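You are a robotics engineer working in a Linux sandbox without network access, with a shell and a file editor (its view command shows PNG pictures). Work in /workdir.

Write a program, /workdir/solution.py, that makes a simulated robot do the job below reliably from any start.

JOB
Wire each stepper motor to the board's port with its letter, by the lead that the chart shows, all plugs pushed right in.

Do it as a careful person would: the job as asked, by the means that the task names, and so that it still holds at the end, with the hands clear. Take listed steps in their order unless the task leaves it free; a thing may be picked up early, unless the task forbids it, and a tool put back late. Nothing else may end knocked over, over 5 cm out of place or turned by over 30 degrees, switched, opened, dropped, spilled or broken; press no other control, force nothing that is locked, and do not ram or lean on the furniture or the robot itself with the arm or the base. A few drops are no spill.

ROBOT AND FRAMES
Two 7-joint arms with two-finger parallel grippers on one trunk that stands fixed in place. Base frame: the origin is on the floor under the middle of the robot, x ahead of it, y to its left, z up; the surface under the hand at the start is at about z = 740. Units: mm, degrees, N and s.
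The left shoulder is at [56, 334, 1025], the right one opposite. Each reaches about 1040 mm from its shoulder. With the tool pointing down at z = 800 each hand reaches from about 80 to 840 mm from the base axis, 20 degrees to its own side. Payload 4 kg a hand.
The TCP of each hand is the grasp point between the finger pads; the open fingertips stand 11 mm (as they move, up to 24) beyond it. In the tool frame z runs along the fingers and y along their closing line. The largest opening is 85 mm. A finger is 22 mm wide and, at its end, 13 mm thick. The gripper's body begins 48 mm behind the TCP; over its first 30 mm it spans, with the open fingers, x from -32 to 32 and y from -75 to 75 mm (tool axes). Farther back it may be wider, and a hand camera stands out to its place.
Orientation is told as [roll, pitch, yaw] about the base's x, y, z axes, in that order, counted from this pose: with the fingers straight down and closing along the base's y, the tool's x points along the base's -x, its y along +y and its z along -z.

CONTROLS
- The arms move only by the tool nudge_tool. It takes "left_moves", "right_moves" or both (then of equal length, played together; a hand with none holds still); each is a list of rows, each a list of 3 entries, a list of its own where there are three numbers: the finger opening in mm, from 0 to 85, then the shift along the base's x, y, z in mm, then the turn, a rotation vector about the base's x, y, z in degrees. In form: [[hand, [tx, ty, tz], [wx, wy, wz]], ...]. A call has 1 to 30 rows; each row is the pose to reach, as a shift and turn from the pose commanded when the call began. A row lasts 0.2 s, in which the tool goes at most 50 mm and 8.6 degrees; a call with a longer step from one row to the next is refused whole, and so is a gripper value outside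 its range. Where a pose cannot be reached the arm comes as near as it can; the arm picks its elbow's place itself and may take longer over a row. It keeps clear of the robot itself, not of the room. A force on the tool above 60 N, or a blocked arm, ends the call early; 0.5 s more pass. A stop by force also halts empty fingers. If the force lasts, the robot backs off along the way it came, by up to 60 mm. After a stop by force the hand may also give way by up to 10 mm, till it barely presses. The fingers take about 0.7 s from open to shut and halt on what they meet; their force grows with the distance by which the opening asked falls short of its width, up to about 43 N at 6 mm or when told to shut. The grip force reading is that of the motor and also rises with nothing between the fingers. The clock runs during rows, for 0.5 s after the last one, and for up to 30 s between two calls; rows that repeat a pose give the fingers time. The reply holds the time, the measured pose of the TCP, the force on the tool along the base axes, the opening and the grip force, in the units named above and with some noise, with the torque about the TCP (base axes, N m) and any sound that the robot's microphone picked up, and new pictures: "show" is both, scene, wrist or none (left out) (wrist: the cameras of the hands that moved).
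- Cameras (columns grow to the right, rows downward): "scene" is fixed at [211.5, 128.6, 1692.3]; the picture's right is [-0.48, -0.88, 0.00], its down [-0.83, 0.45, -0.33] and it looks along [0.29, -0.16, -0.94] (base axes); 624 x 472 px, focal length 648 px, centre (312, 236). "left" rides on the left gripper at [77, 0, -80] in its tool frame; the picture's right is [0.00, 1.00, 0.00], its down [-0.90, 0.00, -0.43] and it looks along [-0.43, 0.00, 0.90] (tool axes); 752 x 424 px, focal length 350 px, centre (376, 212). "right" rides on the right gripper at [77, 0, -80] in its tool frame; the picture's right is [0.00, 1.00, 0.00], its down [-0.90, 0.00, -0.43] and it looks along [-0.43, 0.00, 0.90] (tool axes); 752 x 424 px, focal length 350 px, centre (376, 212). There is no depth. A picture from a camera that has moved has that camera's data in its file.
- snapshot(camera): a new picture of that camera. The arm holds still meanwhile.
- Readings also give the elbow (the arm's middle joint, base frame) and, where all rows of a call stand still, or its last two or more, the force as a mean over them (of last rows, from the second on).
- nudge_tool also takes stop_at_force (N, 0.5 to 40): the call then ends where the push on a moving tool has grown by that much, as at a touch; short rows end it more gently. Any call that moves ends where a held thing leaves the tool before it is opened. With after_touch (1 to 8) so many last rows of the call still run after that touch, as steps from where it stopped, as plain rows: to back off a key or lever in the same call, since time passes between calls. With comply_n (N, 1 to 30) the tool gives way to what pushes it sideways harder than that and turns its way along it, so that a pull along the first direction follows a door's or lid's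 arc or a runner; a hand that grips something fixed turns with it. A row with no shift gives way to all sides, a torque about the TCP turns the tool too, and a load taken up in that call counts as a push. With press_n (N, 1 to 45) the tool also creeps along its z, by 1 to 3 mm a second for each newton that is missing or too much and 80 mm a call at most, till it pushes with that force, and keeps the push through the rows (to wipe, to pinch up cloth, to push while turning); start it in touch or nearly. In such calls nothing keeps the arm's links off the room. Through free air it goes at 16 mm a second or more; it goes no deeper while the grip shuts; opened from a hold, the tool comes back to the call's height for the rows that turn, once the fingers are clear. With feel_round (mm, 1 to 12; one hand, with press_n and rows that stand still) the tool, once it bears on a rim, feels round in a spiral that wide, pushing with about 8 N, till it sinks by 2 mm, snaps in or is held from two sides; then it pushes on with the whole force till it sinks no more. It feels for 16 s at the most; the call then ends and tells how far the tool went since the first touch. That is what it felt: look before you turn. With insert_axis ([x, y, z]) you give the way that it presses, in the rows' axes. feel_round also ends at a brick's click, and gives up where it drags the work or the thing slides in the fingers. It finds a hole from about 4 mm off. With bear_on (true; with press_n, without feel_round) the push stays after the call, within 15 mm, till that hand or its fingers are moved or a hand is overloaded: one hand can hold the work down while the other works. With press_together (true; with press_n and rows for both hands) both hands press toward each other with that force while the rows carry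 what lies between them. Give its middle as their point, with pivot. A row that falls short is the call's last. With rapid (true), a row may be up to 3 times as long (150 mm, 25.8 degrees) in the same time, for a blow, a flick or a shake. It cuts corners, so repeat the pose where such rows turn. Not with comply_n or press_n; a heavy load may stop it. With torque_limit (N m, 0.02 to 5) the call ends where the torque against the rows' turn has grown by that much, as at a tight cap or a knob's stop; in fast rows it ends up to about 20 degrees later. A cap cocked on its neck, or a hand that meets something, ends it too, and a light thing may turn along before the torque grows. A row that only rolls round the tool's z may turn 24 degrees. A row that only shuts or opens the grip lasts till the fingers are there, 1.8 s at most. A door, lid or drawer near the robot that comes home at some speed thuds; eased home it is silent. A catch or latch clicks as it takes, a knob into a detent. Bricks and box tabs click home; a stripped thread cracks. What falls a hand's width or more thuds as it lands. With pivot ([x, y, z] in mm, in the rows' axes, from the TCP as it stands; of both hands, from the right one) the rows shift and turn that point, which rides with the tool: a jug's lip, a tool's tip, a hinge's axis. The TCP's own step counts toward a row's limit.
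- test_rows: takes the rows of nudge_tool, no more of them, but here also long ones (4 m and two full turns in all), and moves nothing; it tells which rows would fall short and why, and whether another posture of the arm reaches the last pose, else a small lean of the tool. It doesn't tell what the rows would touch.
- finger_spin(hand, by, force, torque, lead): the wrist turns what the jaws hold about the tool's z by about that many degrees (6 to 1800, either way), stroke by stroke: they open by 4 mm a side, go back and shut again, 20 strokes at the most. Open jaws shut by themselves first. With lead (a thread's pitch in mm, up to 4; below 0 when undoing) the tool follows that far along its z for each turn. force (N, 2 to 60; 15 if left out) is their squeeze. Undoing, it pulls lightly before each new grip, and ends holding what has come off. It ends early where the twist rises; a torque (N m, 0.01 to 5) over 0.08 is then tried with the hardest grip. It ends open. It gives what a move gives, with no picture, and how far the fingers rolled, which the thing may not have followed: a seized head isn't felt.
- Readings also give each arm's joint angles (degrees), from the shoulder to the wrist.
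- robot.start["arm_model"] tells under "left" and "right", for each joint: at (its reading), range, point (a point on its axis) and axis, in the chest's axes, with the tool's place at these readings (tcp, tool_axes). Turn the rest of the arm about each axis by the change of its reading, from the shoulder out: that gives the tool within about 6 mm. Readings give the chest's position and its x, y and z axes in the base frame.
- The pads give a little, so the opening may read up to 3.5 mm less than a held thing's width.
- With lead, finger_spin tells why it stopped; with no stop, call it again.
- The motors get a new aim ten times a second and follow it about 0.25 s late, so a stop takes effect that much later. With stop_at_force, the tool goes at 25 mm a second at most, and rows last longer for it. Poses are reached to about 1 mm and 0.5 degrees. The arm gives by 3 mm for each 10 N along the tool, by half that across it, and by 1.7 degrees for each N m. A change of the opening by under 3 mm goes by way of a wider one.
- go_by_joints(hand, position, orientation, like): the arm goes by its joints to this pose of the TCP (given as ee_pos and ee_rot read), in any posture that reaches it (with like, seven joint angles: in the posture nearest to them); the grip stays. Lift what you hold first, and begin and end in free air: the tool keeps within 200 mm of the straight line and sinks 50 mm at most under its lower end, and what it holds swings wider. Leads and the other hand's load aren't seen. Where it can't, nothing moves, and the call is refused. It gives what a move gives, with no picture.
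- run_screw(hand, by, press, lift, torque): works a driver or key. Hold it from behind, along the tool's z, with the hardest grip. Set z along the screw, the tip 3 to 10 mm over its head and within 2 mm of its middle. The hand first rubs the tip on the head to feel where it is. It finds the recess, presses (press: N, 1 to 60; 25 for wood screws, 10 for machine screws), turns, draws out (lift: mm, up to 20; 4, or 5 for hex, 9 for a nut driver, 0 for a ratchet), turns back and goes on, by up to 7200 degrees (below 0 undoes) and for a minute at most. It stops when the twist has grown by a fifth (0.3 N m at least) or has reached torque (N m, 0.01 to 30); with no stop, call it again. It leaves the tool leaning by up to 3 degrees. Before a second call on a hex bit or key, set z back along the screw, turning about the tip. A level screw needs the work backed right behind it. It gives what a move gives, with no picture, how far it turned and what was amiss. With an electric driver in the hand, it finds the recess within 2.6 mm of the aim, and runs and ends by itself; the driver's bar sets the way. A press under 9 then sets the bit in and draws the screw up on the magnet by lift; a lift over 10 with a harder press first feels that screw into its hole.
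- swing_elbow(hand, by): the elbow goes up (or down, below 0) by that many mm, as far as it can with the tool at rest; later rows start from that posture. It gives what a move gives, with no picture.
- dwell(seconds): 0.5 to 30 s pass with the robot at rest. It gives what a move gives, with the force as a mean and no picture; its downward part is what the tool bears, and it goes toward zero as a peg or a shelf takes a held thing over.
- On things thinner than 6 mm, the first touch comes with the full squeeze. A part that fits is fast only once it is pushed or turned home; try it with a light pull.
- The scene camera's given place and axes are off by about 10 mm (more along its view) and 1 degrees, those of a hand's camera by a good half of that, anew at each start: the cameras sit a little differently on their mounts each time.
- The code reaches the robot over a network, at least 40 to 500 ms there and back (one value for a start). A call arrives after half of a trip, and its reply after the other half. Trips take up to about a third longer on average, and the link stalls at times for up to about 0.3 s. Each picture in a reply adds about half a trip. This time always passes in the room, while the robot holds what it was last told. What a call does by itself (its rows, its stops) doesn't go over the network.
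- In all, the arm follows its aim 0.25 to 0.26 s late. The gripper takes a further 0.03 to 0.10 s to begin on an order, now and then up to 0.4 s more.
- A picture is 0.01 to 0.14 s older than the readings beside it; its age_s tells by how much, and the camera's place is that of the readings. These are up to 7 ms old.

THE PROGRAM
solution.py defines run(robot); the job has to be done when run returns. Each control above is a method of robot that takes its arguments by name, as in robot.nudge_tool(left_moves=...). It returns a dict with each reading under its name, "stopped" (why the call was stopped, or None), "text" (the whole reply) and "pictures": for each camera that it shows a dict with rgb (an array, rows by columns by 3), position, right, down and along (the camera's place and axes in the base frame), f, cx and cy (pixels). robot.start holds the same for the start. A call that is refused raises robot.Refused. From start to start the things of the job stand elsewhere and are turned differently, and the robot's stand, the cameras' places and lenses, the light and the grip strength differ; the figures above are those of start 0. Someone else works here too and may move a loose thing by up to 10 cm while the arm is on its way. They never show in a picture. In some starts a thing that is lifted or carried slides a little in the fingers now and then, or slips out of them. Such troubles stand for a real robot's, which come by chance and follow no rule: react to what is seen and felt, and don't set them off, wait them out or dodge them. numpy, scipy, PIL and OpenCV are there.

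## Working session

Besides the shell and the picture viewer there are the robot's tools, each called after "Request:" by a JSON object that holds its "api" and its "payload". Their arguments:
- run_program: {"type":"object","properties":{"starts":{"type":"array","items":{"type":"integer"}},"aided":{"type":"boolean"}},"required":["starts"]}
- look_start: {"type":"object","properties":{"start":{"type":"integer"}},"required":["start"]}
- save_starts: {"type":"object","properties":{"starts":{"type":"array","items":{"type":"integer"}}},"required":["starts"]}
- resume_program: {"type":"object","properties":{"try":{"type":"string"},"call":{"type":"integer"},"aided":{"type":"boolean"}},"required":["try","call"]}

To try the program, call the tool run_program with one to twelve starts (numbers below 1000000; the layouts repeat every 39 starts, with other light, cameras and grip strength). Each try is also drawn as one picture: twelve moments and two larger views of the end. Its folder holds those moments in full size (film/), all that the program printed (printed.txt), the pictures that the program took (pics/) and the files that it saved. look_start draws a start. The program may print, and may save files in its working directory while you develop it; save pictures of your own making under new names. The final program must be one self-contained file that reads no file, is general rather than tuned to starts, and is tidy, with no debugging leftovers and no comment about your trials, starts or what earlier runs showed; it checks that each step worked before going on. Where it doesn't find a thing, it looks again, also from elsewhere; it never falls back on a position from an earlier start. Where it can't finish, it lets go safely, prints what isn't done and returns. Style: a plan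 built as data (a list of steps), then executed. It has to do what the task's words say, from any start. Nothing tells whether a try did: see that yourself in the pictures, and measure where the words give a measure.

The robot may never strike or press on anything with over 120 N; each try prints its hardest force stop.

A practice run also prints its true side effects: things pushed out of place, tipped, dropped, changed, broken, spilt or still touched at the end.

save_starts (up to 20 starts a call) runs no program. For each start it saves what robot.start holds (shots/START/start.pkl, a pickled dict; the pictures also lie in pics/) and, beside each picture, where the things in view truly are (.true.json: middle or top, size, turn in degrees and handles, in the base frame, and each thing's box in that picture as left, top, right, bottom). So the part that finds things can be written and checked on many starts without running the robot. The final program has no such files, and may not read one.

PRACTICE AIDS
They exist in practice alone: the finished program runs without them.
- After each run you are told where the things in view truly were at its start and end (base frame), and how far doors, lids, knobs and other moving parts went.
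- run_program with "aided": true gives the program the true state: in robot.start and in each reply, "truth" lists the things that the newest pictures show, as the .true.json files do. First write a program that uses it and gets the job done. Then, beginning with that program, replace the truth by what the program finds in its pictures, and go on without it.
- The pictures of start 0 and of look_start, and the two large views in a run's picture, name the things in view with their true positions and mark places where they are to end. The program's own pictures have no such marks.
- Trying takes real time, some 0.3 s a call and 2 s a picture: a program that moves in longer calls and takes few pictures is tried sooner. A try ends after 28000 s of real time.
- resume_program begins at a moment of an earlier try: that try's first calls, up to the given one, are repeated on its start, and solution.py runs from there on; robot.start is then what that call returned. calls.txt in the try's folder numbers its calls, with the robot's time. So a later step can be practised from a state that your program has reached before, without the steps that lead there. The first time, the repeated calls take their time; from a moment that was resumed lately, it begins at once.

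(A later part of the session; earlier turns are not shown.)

Request:
{"api": "run_program", "payload": {"starts": [390,391,392,393,394,395,396,397,398,399,400,401]}}

```text
start 390: the program ran to its end; ended at 510 s after 231 calls; force stops 0; side effects: none; picture: runs/036_start390/film.png
truly, at the start (base frame, mm): green motor lead middle [525.0, -69.0, 743.0]; green plug middle [421.0, 81.0, 746.0], turned 35.0 degrees; green plug middle [629.0, -219.0, 746.0], turned -145.0 degrees; red motor lead middle [574.0, -20.0, 743.0]; red plug middle [487.0, 140.0, 747.0], turned 30.0 degrees; red plug middle [659.0, -182.0, 746.0], turned -152.0 degrees; yellow motor lead middle [464.0, 40.0, 743.0]; yellow plug middle [338.0, 170.0, 746.0], turned 48.0 degrees; yellow plug middle [563.0, -112.0, 746.0], turned -154.0 degrees; blue motor lead middle [522.0, 89.0, 743.0]; blue plug middle [400.0, 224.0, 746.0], turned 42.0 degrees; blue plug middle [645.0, -46.0, 746.0], turned -138.0 degrees; wiring chart middle [746.0, 278.0, 873.0], turned -48.0 degrees
truly, at the end (base frame, mm): green motor lead middle [574.0, -9.0, 768.0]; green plug middle [553.0, 126.0, 780.0], turned -45.0 degrees; green plug middle [704.0, -25.0, 780.0], turned -45.0 degrees; red motor lead middle [424.0, 135.0, 761.0]; red plug middle [478.0, 202.0, 780.0], turned -45.0 degrees; red plug middle [528.0, 152.0, 780.0], turned -45.0 degrees; yellow motor lead middle [567.0, -22.0, 761.0]; yellow plug middle [604.0, 75.0, 780.0], turned -45.0 degrees; yellow plug middle [655.0, 25.0, 780.0], turned -45.0 degrees; blue motor lead middle [446.0, 121.0, 759.0]; blue plug middle [428.0, 252.0, 780.0], turned -45.0 degrees; blue plug middle [579.0, 101.0, 780.0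], turned -45.0 degrees; wiring chart middle [746.0, 278.0, 873.0], turned -48.0 degrees
truly, parts that move: little finger link turns from 0 (shut) to 95 (open) degrees: 85 at the start, 85 to 85 on the way, 85 at the end; little finger tip turns from 0 (shut) to 95 (open) degrees: 85 at the start, 85 to 85 on the way, 85 at the end
All eight plugs are right in.

start 391: the program ran to its end; ended at 431 s after 186 calls; force stops 0; side effects: none; picture: runs/036_start391/film.png
truly, at the start (base frame, mm): green motor lead middle [485.0, -176.0, 743.0]; green plug middle [346.0, -57.0, 746.0], turned 49.0 degrees; green plug middle [623.0, -295.0, 746.0], turned -131.0 degrees; red motor lead middle [580.0, -100.0, 743.0]; red plug middle [458.0, 35.0, 746.0], turned 42.0 degrees; red plug middle [704.0, -235.0, 746.0], turned -138.0 degrees; yellow motor lead middle [479.0, -99.0, 743.0]; yellow plug middle [361.0, 40.0, 746.0], turned 40.0 degrees; yellow plug middle [596.0, -239.0, 746.0], turned -140.0 degrees; blue motor lead middle [510.0, -65.0, 743.0]; blue plug middle [384.0, 67.0, 746.0], turned 44.0 degrees; blue plug middle [636.0, -197.0, 746.0], turned -136.0 degrees; wiring chart middle [698.0, 190.0, 873.0], turned -48.0 degrees
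truly, at the end (base frame, mm): green motor lead middle [573.0, -150.0, 769.0]; green plug middle [553.0, -15.0, 780.0], turned -45.0 degrees; green plug middle [704.0, -166.0, 780.0], turned -45.0 degrees; red motor lead middle [432.0, -28.0, 761.0]; red plug middle [478.0, 61.0, 780.0], turned -45.0 degrees; red plug middle [528.0, 10.0, 780.0], turned -45.0 degrees; yellow motor lead middle [567.0, -163.0, 761.0]; yellow plug middle [604.0, -66.0, 780.0], turned -45.0 degrees; yellow plug middle [655.0, -116.0, 780.0], turned -45.0 degrees; blue motor lead middle [445.0, -20.0, 762.0]; blue plug middle [428.0, 110.0, 780.0], turned -45.0 degrees; blue plug middle [579.0, -41.0, 780.0], turned -45.0 degrees; wiring chart middle [698.0, 190.0, 873.0], turned -48.0 degrees
truly, parts that move: little finger link turns from 0 (shut) to 95 (open) degrees: 85 at the start, 85 to 85 on the way, 85 at the end; little finger tip turns from 0 (shut) to 95 (open) degrees: 85 at the start, 85 to 85 on the way, 85 at the end
All eight plugs are right in.

start 392: the program ran to its end; ended at 412 s after 182 calls; force stops 0; side effects: none; picture: runs/036_start392/film.png
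truly, at the start (base frame, mm): green motor lead middle [573.0, -55.0, 744.0]; green plug middle [448.0, 77.0, 747.0], turned 43.0 degrees; green plug middle [699.0, -187.0, 746.0], turned -135.0 degrees; red motor lead middle [431.0, 31.0, 743.0]; red plug middle [343.0, 190.0, 746.0], turned 33.0 degrees; red plug middle [487.0, -140.0, 746.0], turned -173.0 degrees; yellow motor lead middle [512.0, 3.0, 743.0]; yellow plug middle [400.0, 141.0, 746.0], turned 52.0 degrees; yellow plug middle [600.0, -155.0, 746.0], turned -148.0 degrees; blue motor lead middle [521.0, 94.0, 743.0]; blue plug middle [420.0, 246.0, 746.0], turned 34.0 degrees; blue plug middle [623.0, -58.0, 746.0], turned -146.0 degrees
truly, at the end (base frame, mm): green motor lead middle [610.0, -44.0, 764.0]; green plug middle [589.0, 91.0, 780.0], turned -45.0 degrees; green plug middle [739.0, -60.0, 780.0], turned -45.0 degrees; red motor lead middle [467.0, 80.0, 761.0]; red plug middle [513.0, 167.0, 780.0], turned -45.0 degrees; red plug middle [563.0, 116.0, 780.0], turned -45.0 degrees; yellow motor lead middle [603.0, -57.0, 762.0]; yellow plug middle [640.0, 40.0, 780.0], turned -45.0 degrees; yellow plug middle [690.0, -10.0, 780.0], turned -45.0 degrees; blue motor lead middle [480.0, 87.0, 761.0]; blue plug middle [463.0, 216.0, 780.0], turned -45.0 degrees; blue plug middle [614.0, 65.0, 780.0], turned -45.0 degrees; wiring chart middle [776.0, 247.0, 873.0], turned -42.0 degrees
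truly, parts that move: little finger link turns from 0 (shut) to 95 (open) degrees: 85 at the start, 85 to 85 on the way, 85 at the end; little finger tip turns from 0 (shut) to 95 (open) degrees: 85 at the start, 85 to 85 on the way, 85 at the end
All eight plugs are right in.

start 393: the program ran to its end; ended at 452 s after 175 calls; force stops 0; side effects: none; picture: runs/036_start393/film.png
truly, at the start (base frame, mm): green motor lead middle [435.0, -45.0, 743.0]; green plug middle [303.0, 81.0, 746.0], turned 46.0 degrees; green plug middle [566.0, -172.0, 746.0], turned -134.0 degrees; red motor lead middle [432.0, 44.0, 744.0]; red plug middle [280.0, 143.0, 746.0], turned 53.0 degrees; red plug middle [600.0, -24.0, 747.0], turned -102.0 degrees; yellow motor lead middle [540.0, -37.0, 743.0]; yellow plug middle [444.0, 118.0, 746.0], turned 32.0 degrees; yellow plug middle [635.0, -193.0, 746.0], turned -148.0 degrees; blue motor lead middle [518.0, 24.0, 743.0]; blue plug middle [440.0, 189.0, 746.0], turned 26.0 degrees; blue plug middle [584.0, -146.0, 747.0], turned -164.0 degrees; wiring chart middle [753.0, 259.0, 873.0], turned -46.0 degrees
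truly, at the end (base frame, mm): green motor lead middle [574.0, -8.0, 763.0]; green plug middle [553.0, 126.0, 780.0], turned -45.0 degrees; green plug middle [704.0, -25.0, 780.0], turned -45.0 degrees; red motor lead middle [432.0, 115.0, 761.0]; red plug middle [477.0, 202.0, 780.0], turned -45.0 degrees; red plug middle [528.0, 152.0, 780.0], turned -45.0 degrees; yellow motor lead middle [567.0, -22.0, 762.0]; yellow plug middle [604.0, 75.0, 780.0], turned -45.0 degrees; yellow plug middle [654.0, 25.0, 780.0], turned -45.0 degrees; blue motor lead middle [444.0, 120.0, 768.0]; blue plug middle [428.0, 252.0, 780.0], turned -45.0 degrees; blue plug middle [579.0, 101.0, 780.0], turned -45.0 degrees; wiring chart middle [753.0, 259.0, 873.0], turned -46.0 degrees
truly, parts that move: little finger link turns from 0 (shut) to 95 (open) degrees: 85 at the start, 85 to 85 on the way, 85 at the end; little finger tip turns from 0 (shut) to 95 (open) degrees: 85 at the start, 85 to 85 on the way, 85 at the end
All eight plugs are right in.

start 394: the program ran to its end; ended at 657 s after 243 calls; force stops 0; side effects: none; picture: runs/036_start394/film.png
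truly, at the start (base frame, mm): green motor lead middle [486.0, -111.0, 743.0]; green plug middle [348.0, 8.0, 746.0], turned 49.0 degrees; green plug middle [624.0, -231.0, 746.0], turned -131.0 degrees; red motor lead middle [474.0, 45.0, 743.0]; red plug middle [364.0, 190.0, 746.0], turned 41.0 degrees; red plug middle [565.0, -112.0, 746.0], turned -156.0 degrees; yellow motor lead middle [569.0, -55.0, 743.0]; yellow plug middle [478.0, 103.0, 746.0], turned 30.0 degrees; yellow plug middle [668.0, -208.0, 746.0], turned -144.0 degrees; blue motor lead middle [492.0, -3.0, 744.0]; blue plug middle [372.0, 126.0, 746.0], turned 28.0 degrees; blue plug middle [651.0, -87.0, 746.0], turned -109.0 degrees; wiring chart middle [724.0, 216.0, 873.0], turned -44.0 degrees
truly, at the end (base frame, mm): green motor lead middle [573.0, -79.0, 765.0]; green plug middle [553.0, 55.0, 780.0], turned -45.0 degrees; green plug middle [704.0, -95.0, 780.0], turned -45.0 degrees; red motor lead middle [495.0, 32.0, 763.0]; red plug middle [478.0, 131.0, 780.0], turned -45.0 degrees; red plug middle [528.0, 81.0, 780.0], turned -45.0 degrees; yellow motor lead middle [547.0, -26.0, 765.0]; yellow plug middle [604.0, 4.0, 780.0], turned -45.0 degrees; yellow plug middle [654.0, -46.0, 780.0], turned -45.0 degrees; blue motor lead middle [445.0, 50.0, 762.0]; blue plug middle [428.0, 180.0, 780.0], turned -45.0 degrees; blue plug middle [579.0, 30.0, 780.0], turned -45.0 degrees; wiring chart middle [724.0, 216.0, 873.0], turned -44.0 degrees
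lay_free (port E) failed: the lead slipped out of the fingers
All eight plugs are right in.

start 395: the program ran to its end; ended at 579 s after 227 calls; force stops 0; side effects: none; picture: runs/036_start395/film.png
truly, at the start (base frame, mm): green motor lead middle [531.0, -167.0, 743.0]; green plug middle [401.0, -39.0, 746.0], turned 45.0 degrees; green plug middle [660.0, -296.0, 746.0], turned -135.0 degrees; red motor lead middle [427.0, 18.0, 743.0]; red plug middle [329.0, 171.0, 746.0], turned 33.0 degrees; red plug middle [527.0, -136.0, 746.0], turned -147.0 degrees; yellow motor lead middle [551.0, -67.0, 743.0]; yellow plug middle [426.0, 66.0, 746.0], turned 43.0 degrees; yellow plug middle [675.0, -201.0, 746.0], turned -137.0 degrees; blue motor lead middle [542.0, 26.0, 743.0]; blue plug middle [418.0, 160.0, 746.0], turned 43.0 degrees; blue plug middle [667.0, -106.0, 746.0], turned -137.0 degrees; wiring chart middle [752.0, 189.0, 873.0], turned -43.0 degrees
truly, at the end (base frame, mm): green motor lead middle [573.0, -80.0, 768.0]; green plug middle [553.0, 55.0, 780.0], turned -45.0 degrees; green plug middle [704.0, -95.0, 780.0], turned -45.0 degrees; red motor lead middle [432.0, 44.0, 762.0]; red plug middle [478.0, 131.0, 780.0], turned -45.0 degrees; red plug middle [528.0, 81.0, 780.0], turned -45.0 degrees; yellow motor lead middle [567.0, -92.0, 761.0]; yellow plug middle [604.0, 4.0, 780.0], turned -45.0 degrees; yellow plug middle [655.0, -46.0, 780.0], turned -45.0 degrees; blue motor lead middle [445.0, 50.0, 763.0]; blue plug middle [428.0, 181.0, 780.0], turned -45.0 degrees; blue plug middle [579.0, 30.0, 780.0], turned -45.0 degrees; wiring chart middle [752.0, 189.0, 873.0], turned -43.0 degrees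; printed robot hand middle [818.0, -272.0, 818.0], turned -45.0 degrees
truly, parts that move: little finger link turns from 0 (shut) to 95 (open) degrees: 85 at the start, 85 to 85 on the way, 85 at the end; little finger tip turns from 0 (shut) to 95 (open) degrees: 85 at the start, 85 to 85 on the way, 85 at the end
All eight plugs are right in.

start 396: the program ran to its end; ended at 614 s after 261 calls; force stops 0; side effects: none; picture: runs/036_start396/film.png
truly, at the start (base frame, mm): green motor lead middle [401.0, -76.0, 743.0]; green plug middle [282.0, 63.0, 746.0], turned 40.0 degrees; green plug middle [518.0, -215.0, 746.0], turned -140.0 degrees; red motor lead middle [478.0, 62.0, 743.0]; red plug middle [333.0, 173.0, 746.0], turned 53.0 degrees; red plug middle [624.0, -48.0, 746.0], turned -127.0 degrees; yellow motor lead middle [676.0, -71.0, 743.0]; yellow plug middle [542.0, 51.0, 746.0], turned 40.0 degrees; yellow plug middle [831.0, -165.0, 746.0], turned -114.0 degrees; blue motor lead middle [554.0, -54.0, 743.0]; blue plug middle [395.0, 37.0, 746.0], turned 61.0 degrees; blue plug middle [713.0, -143.0, 746.0], turned -120.0 degrees; wiring chart middle [755.0, 209.0, 873.0], turned -44.0 degrees; printed robot hand middle [818.0, -272.0, 818.0], turned -45.0 degrees
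truly, at the end (base frame, mm): green motor lead middle [575.0, -77.0, 759.0]; green plug middle [553.0, 56.0, 780.0], turned -45.0 degrees; green plug middle [704.0, -95.0, 780.0], turned -45.0 degrees; red motor lead middle [471.0, 23.0, 767.0]; red plug middle [478.0, 131.0, 780.0], turned -45.0 degrees; red plug middle [528.0, 81.0, 780.0], turned -45.0 degrees; yellow motor lead middle [555.0, -69.0, 765.0]; yellow plug middle [604.0, 4.0, 780.0], turned -45.0 degrees; yellow plug middle [655.0, -46.0, 780.0], turned 135.0 degrees; blue motor lead middle [446.0, 50.0, 761.0]; blue plug middle [428.0, 181.0, 780.0], turned -45.0 degrees; blue plug middle [579.0, 30.0, 780.0], turned -45.0 degrees; wiring chart middle [755.0, 209.0, 873.0], turned -44.0 degrees
truly, parts that move: little finger link turns from 0 (shut) to 95 (open) degrees: 85 at the start, 85 to 85 on the way, 85 at the end; little finger tip turns from 0 (shut) to 95 (open) degrees: 85 at the start, 85 to 85 on the way, 85 at the end
All eight plugs are right in.

start 397: the program ran to its end; ended at 533 s after 217 calls; force stops 0; side effects: none; picture: runs/036_start397/film.png
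truly, at the start (base frame, mm): green motor lead middle [565.0, -76.0, 743.0]; green plug middle [413.0, 24.0, 746.0], turned 57.0 degrees; green plug middle [717.0, -177.0, 746.0], turned -124.0 degrees; red motor lead middle [427.0, -90.0, 743.0]; red plug middle [283.0, 22.0, 746.0], turned 52.0 degrees; red plug middle [571.0, -202.0, 746.0], turned -128.0 degrees; yellow motor lead middle [495.0, 69.0, 743.0]; yellow plug middle [366.0, 199.0, 746.0], turned 45.0 degrees; yellow plug middle [623.0, -61.0, 746.0], turned -135.0 degrees; blue motor lead middle [534.0, -3.0, 743.0]; blue plug middle [416.0, 136.0, 746.0], turned 44.0 degrees; blue plug middle [631.0, -157.0, 747.0], turned -155.0 degrees; wiring chart middle [773.0, 166.0, 873.0], turned -49.0 degrees
truly, at the end (base frame, mm): green motor lead middle [574.0, -79.0, 765.0]; green plug middle [553.0, 55.0, 780.0], turned -45.0 degrees; green plug middle [704.0, -95.0, 780.0], turned -45.0 degrees; red motor lead middle [432.0, 44.0, 762.0]; red plug middle [477.0, 131.0, 780.0], turned -45.0 degrees; red plug middle [528.0, 81.0, 780.0], turned -45.0 degrees; yellow motor lead middle [565.0, -91.0, 762.0]; yellow plug middle [604.0, 5.0, 780.0], turned -45.0 degrees; yellow plug middle [655.0, -46.0, 780.0], turned -45.0 degrees; blue motor lead middle [445.0, 51.0, 762.0]; blue plug middle [428.0, 181.0, 780.0], turned -45.0 degrees; blue plug middle [579.0, 30.0, 780.0], turned -45.0 degrees; wiring chart middle [773.0, 166.0, 873.0], turned -49.0 degrees
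All eight plugs are right in.

start 398: the program ran to its end; ended at 452 s after 193 calls; force stops 0; side effects: none; picture: runs/036_start398/film.png
truly, at the start (base frame, mm): green motor lead middle [499.0, -149.0, 743.0]; green plug middle [350.0, -43.0, 746.0], turned 55.0 degrees; green plug middle [648.0, -255.0, 746.0], turned -125.0 degrees; red motor lead middle [417.0, -33.0, 743.0]; red plug middle [280.0, 87.0, 746.0], turned 49.0 degrees; red plug middle [555.0, -152.0, 746.0], turned -131.0 degrees; yellow motor lead middle [609.0, -48.0, 743.0]; yellow plug middle [488.0, 87.0, 746.0], turned 42.0 degrees; yellow plug middle [730.0, -186.0, 746.0], turned -138.0 degrees; blue motor lead middle [501.0, 55.0, 743.0]; blue plug middle [385.0, 196.0, 746.0], turned 40.0 degrees; blue plug middle [618.0, -85.0, 746.0], turned -140.0 degrees; wiring chart middle [706.0, 238.0, 873.0], turned -46.0 degrees
truly, at the end (base frame, mm): green motor lead middle [574.0, -80.0, 768.0]; green plug middle [553.0, 55.0, 780.0], turned -45.0 degrees; green plug middle [704.0, -95.0, 780.0], turned -45.0 degrees; red motor lead middle [432.0, 44.0, 762.0]; red plug middle [478.0, 131.0, 780.0], turned -45.0 degrees; red plug middle [528.0, 81.0, 780.0], turned -45.0 degrees; yellow motor lead middle [567.0, -92.0, 761.0]; yellow plug middle [604.0, 5.0, 780.0], turned -45.0 degrees; yellow plug middle [655.0, -46.0, 780.0], turned -45.0 degrees; blue motor lead middle [445.0, 50.0, 763.0]; blue plug middle [428.0, 180.0, 780.0], turned -45.0 degrees; blue plug middle [579.0, 30.0, 780.0], turned -45.0 degrees; wiring chart middle [706.0, 238.0, 873.0], turned -46.0 degrees
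truly, parts that move: little finger link turns from 0 (shut) to 95 (open) degrees: 85 at the start, 85 to 85 on the way, 85 at the end; little finger tip turns from 0 (shut) to 95 (open) degrees: 85 at the start, 85 to 85 on the way, 85 at the end
All eight plugs are right in.

start 399: the program ran to its end; ended at 396 s after 173 calls; force stops 0; side effects: none; picture: runs/036_start399/film.png
truly, at the start (base frame, mm): green motor lead middle [587.0, 32.0, 743.0]; green plug middle [427.0, 117.0, 751.0], turned 66.0 degrees; green plug middle [734.0, -76.0, 746.0], turned -132.0 degrees; red motor lead middle [480.0, 133.0, 744.0]; red plug middle [389.0, 290.0, 746.0], turned 27.0 degrees; red plug middle [579.0, -20.0, 746.0], turned -148.0 degrees; yellow motor lead middle [516.0, 24.0, 743.0]; yellow plug middle [401.0, 165.0, 746.0], turned 33.0 degrees; yellow plug middle [646.0, -104.0, 746.0], turned -131.0 degrees; blue motor lead middle [578.0, 108.0, 743.0]; blue plug middle [446.0, 232.0, 746.0], turned 43.0 degrees; blue plug middle [718.0, -9.0, 746.0], turned -130.0 degrees; wiring chart middle [781.0, 296.0, 873.0], turned -44.0 degrees
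truly, at the end (base frame, mm): green motor lead middle [609.0, 27.0, 766.0]; green plug middle [589.0, 162.0, 780.0], turned -45.0 degrees; green plug middle [739.0, 11.0, 780.0], turned -45.0 degrees; red motor lead middle [466.0, 151.0, 762.0]; red plug middle [513.0, 237.0, 780.0], turned -45.0 degrees; red plug middle [563.0, 187.0, 780.0], turned -45.0 degrees; yellow motor lead middle [602.0, 14.0, 763.0]; yellow plug middle [640.0, 111.0, 780.0], turned -45.0 degrees; yellow plug middle [690.0, 60.0, 780.0], turned -45.0 degrees; blue motor lead middle [480.0, 156.0, 763.0]; blue plug middle [463.0, 287.0, 780.0], turned -45.0 degrees; blue plug middle [614.0, 136.0, 780.0], turned -45.0 degrees; wiring chart middle [781.0, 296.0, 873.0], turned -44.0 degrees
truly, parts that move: little finger link turns from 0 (shut) to 95 (open) degrees: 85 at the start, 85 to 85 on the way, 85 at the end; little finger tip turns from 0 (shut) to 95 (open) degrees: 85 at the start, 85 to 85 on the way, 85 at the end
All eight plugs are right in.

start 400: the program ran to its end; ended at 451 s after 179 calls; force stops 0; side effects: none; picture: runs/036_start400/film.png
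truly, at the start (base frame, mm): green motor lead middle [518.0, -163.0, 743.0]; green plug middle [371.0, -55.0, 746.0], turned 54.0 degrees; green plug middle [664.0, -272.0, 746.0], turned -126.0 degrees; red motor lead middle [439.0, -34.0, 743.0]; red plug middle [303.0, 87.0, 746.0], turned 48.0 degrees; red plug middle [576.0, -155.0, 746.0], turned -132.0 degrees; yellow motor lead middle [599.0, -75.0, 743.0]; yellow plug middle [444.0, 20.0, 746.0], turned 58.0 degrees; yellow plug middle [754.0, -172.0, 746.0], turned -122.0 degrees; blue motor lead middle [511.0, 35.0, 743.0]; blue plug middle [364.0, 144.0, 746.0], turned 54.0 degrees; blue plug middle [658.0, -73.0, 746.0], turned -126.0 degrees; printed robot hand middle [818.0, -272.0, 818.0], turned -45.0 degrees
truly, at the end (base frame, mm): green motor lead middle [574.0, -79.0, 766.0]; green plug middle [553.0, 56.0, 780.0], turned -45.0 degrees; green plug middle [704.0, -95.0, 780.0], turned -45.0 degrees; red motor lead middle [480.0, 23.0, 765.0]; red plug middle [478.0, 131.0, 780.0], turned -45.0 degrees; red plug middle [528.0, 81.0, 780.0], turned -45.0 degrees; yellow motor lead middle [559.0, -74.0, 759.0]; yellow plug middle [604.0, 5.0, 780.0], turned -45.0 degrees; yellow plug middle [655.0, -46.0, 780.0], turned -45.0 degrees; blue motor lead middle [446.0, 52.0, 758.0]; blue plug middle [428.0, 181.0, 780.0], turned -45.0 degrees; blue plug middle [579.0, 30.0, 780.0], turned -45.0 degrees; wiring chart middle [774.0, 188.0, 873.0], turned -46.0 degrees
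truly, parts that move: little finger link turns from 0 (shut) to 95 (open) degrees: 85 at the start, 85 to 85 on the way, 85 at the end; little finger tip turns from 0 (shut) to 95 (open) degrees: 85 at the start, 85 to 85 on the way, 85 at the end
lay_free (port X) failed: the lead slipped out of the fingers
All eight plugs are right in.

start 401: the program ran to its end; ended at 394 s after 168 calls; force stops 0; side effects: none; picture: runs/036_start401/film.png
truly, at the start (base frame, mm): green motor lead middle [514.0, -123.0, 743.0]; green plug middle [375.0, -5.0, 746.0], turned 49.0 degrees; green plug middle [652.0, -243.0, 746.0], turned -131.0 degrees; red motor lead middle [403.0, 36.0, 743.0]; red plug middle [270.0, 161.0, 746.0], turned 47.0 degrees; red plug middle [537.0, -88.0, 746.0], turned -133.0 degrees; yellow motor lead middle [457.0, 89.0, 743.0]; yellow plug middle [329.0, 218.0, 746.0], turned 35.0 degrees; yellow plug middle [600.0, -24.0, 746.0], turned -129.0 degrees; blue motor lead middle [515.0, 31.0, 744.0]; blue plug middle [416.0, 184.0, 746.0], turned 36.0 degrees; blue plug middle [608.0, -126.0, 746.0], turned -149.0 degrees; wiring chart middle [702.0, 311.0, 873.0], turned -45.0 degrees
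truly, at the end (base frame, mm): green motor lead middle [574.0, -9.0, 766.0]; green plug middle [553.0, 126.0, 780.0], turned -45.0 degrees; green plug middle [704.0, -25.0, 780.0], turned -45.0 degrees; red motor lead middle [476.0, 94.0, 764.0]; red plug middle [478.0, 202.0, 780.0], turned -45.0 degrees; red plug middle [528.0, 152.0, 780.0], turned -45.0 degrees; yellow motor lead middle [558.0, -1.0, 759.0]; yellow plug middle [604.0, 75.0, 780.0], turned -45.0 degrees; yellow plug middle [655.0, 25.0, 780.0], turned -45.0 degrees; blue motor lead middle [446.0, 123.0, 758.0]; blue plug middle [428.0, 251.0, 780.0], turned -45.0 degrees; blue plug middle [579.0, 101.0, 780.0], turned -45.0 degrees; wiring chart middle [702.0, 311.0, 873.0], turned -45.0 degrees
All eight plugs are right in.
```

View /workdir/runs/036_start396/film.png

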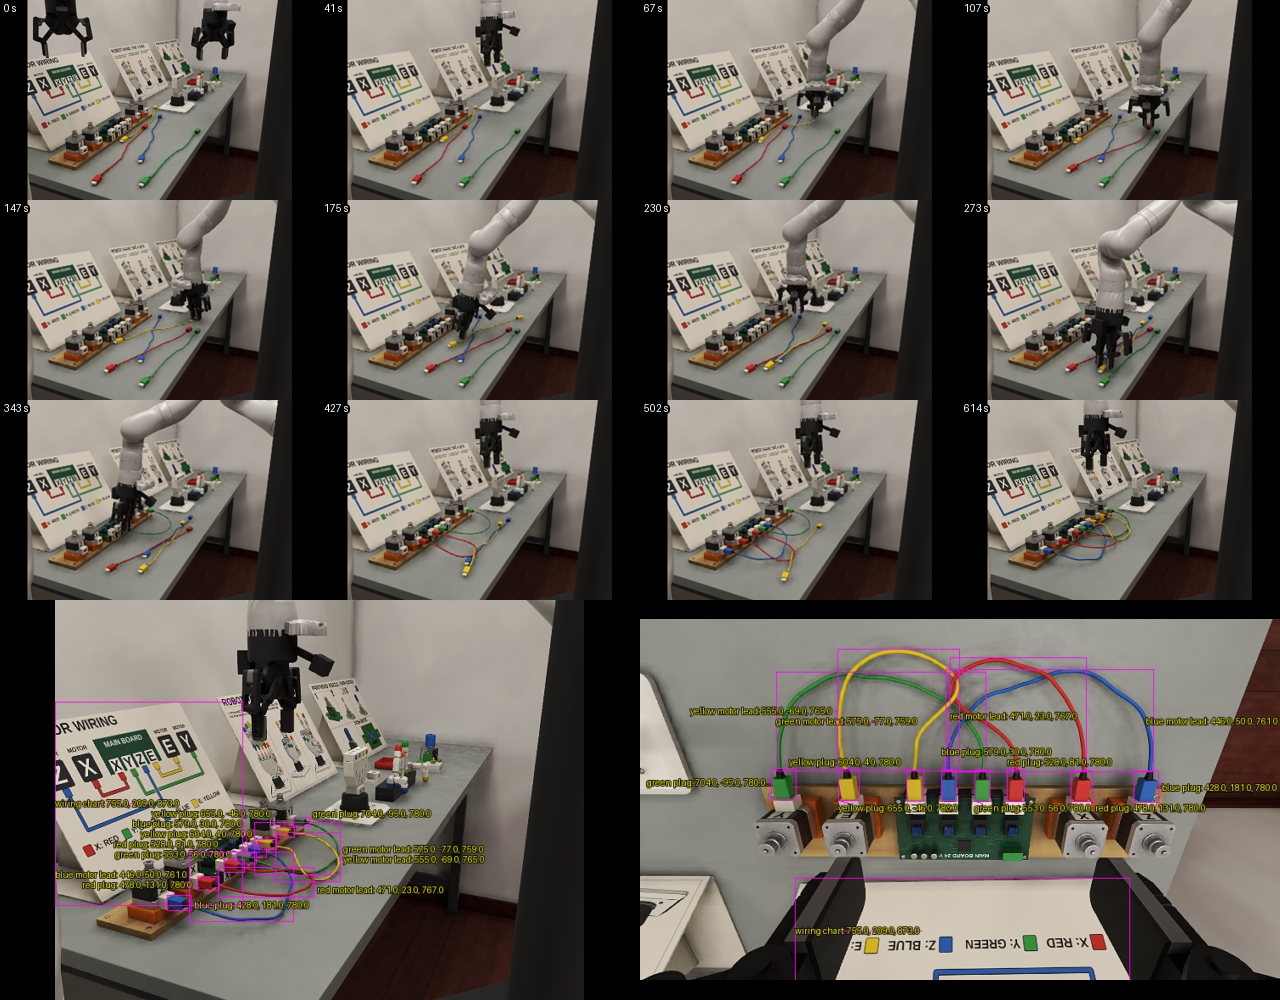

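```bash
cd /workdir; head -30 runs/036_start396/calls.txt | cut -c1-200; ls runs/036_start396; grep -c "heard: snap" runs/035_start330/log.txt; grep "^seated" runs/035_start330/log.txt
```

```text
1 4.8 s nudge_tool
2 20.0 s go_by_joints
3 21.2 s nudge_tool
4 24.8 s nudge_tool
5 28.0 s nudge_tool
6 31.6 s nudge_tool
7 35.2 s nudge_tool
8 38.2 s nudge_tool
9 40.8 s nudge_tool
10 43.0 s nudge_tool
11 45.1 s nudge_tool
12 55.0 s test_rows
13 58.4 s nudge_tool
14 59.5 s nudge_tool
15 60.7 s nudge_tool
16 62.4 s nudge_tool
17 63.9 s nudge_tool
18 66.9 s nudge_tool
19 68.2 s nudge_tool
20 69.4 s nudge_tool
21 70.7 s nudge_tool
22 71.8 s nudge_tool
23 74.8 s nudge_tool
24 77.0 s nudge_tool
25 79.0 s nudge_tool
26 93.4 s test_rows
27 96.8 s nudge_tool
28 97.9 s nudge_tool
29 99.2 s nudge_tool
30 100.9 s nudge_tool
calls.txt
film
film.png
pics
printed.txt
solution.py
24
seated ([54.0, -12.4, 41.1], [0.1, 1.2, 90.0]) ['heard: snap']
seated ([125.0, -11.0, 39.7], [0.1, 1.1, 90.0]) ['heard: snap']
seated ([18.0, -12.2, 40.3], [-0.1, 0.8, 89.9]) ['heard: snap']
seated ([-195.3, -12.1, 40.4], [-0.3, 0.8, 90.1]) ['heard: snap']
seated ([195.2, -12.4, 40.4], [-0.0, 0.8, 89.9]) ['heard: snap']
seated ([-17.8, -11.4, 39.8], [0.1, 1.3, 90.1]) ['heard: snap']
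seated ([-125.0, -12.3, 40.5], [-0.2, 1.1, 90.2]) ['heard: snap']
seated ([-54.3, -11.1, 40.0], [-0.0, 0.9, 90.1]) ['heard: snap']
```

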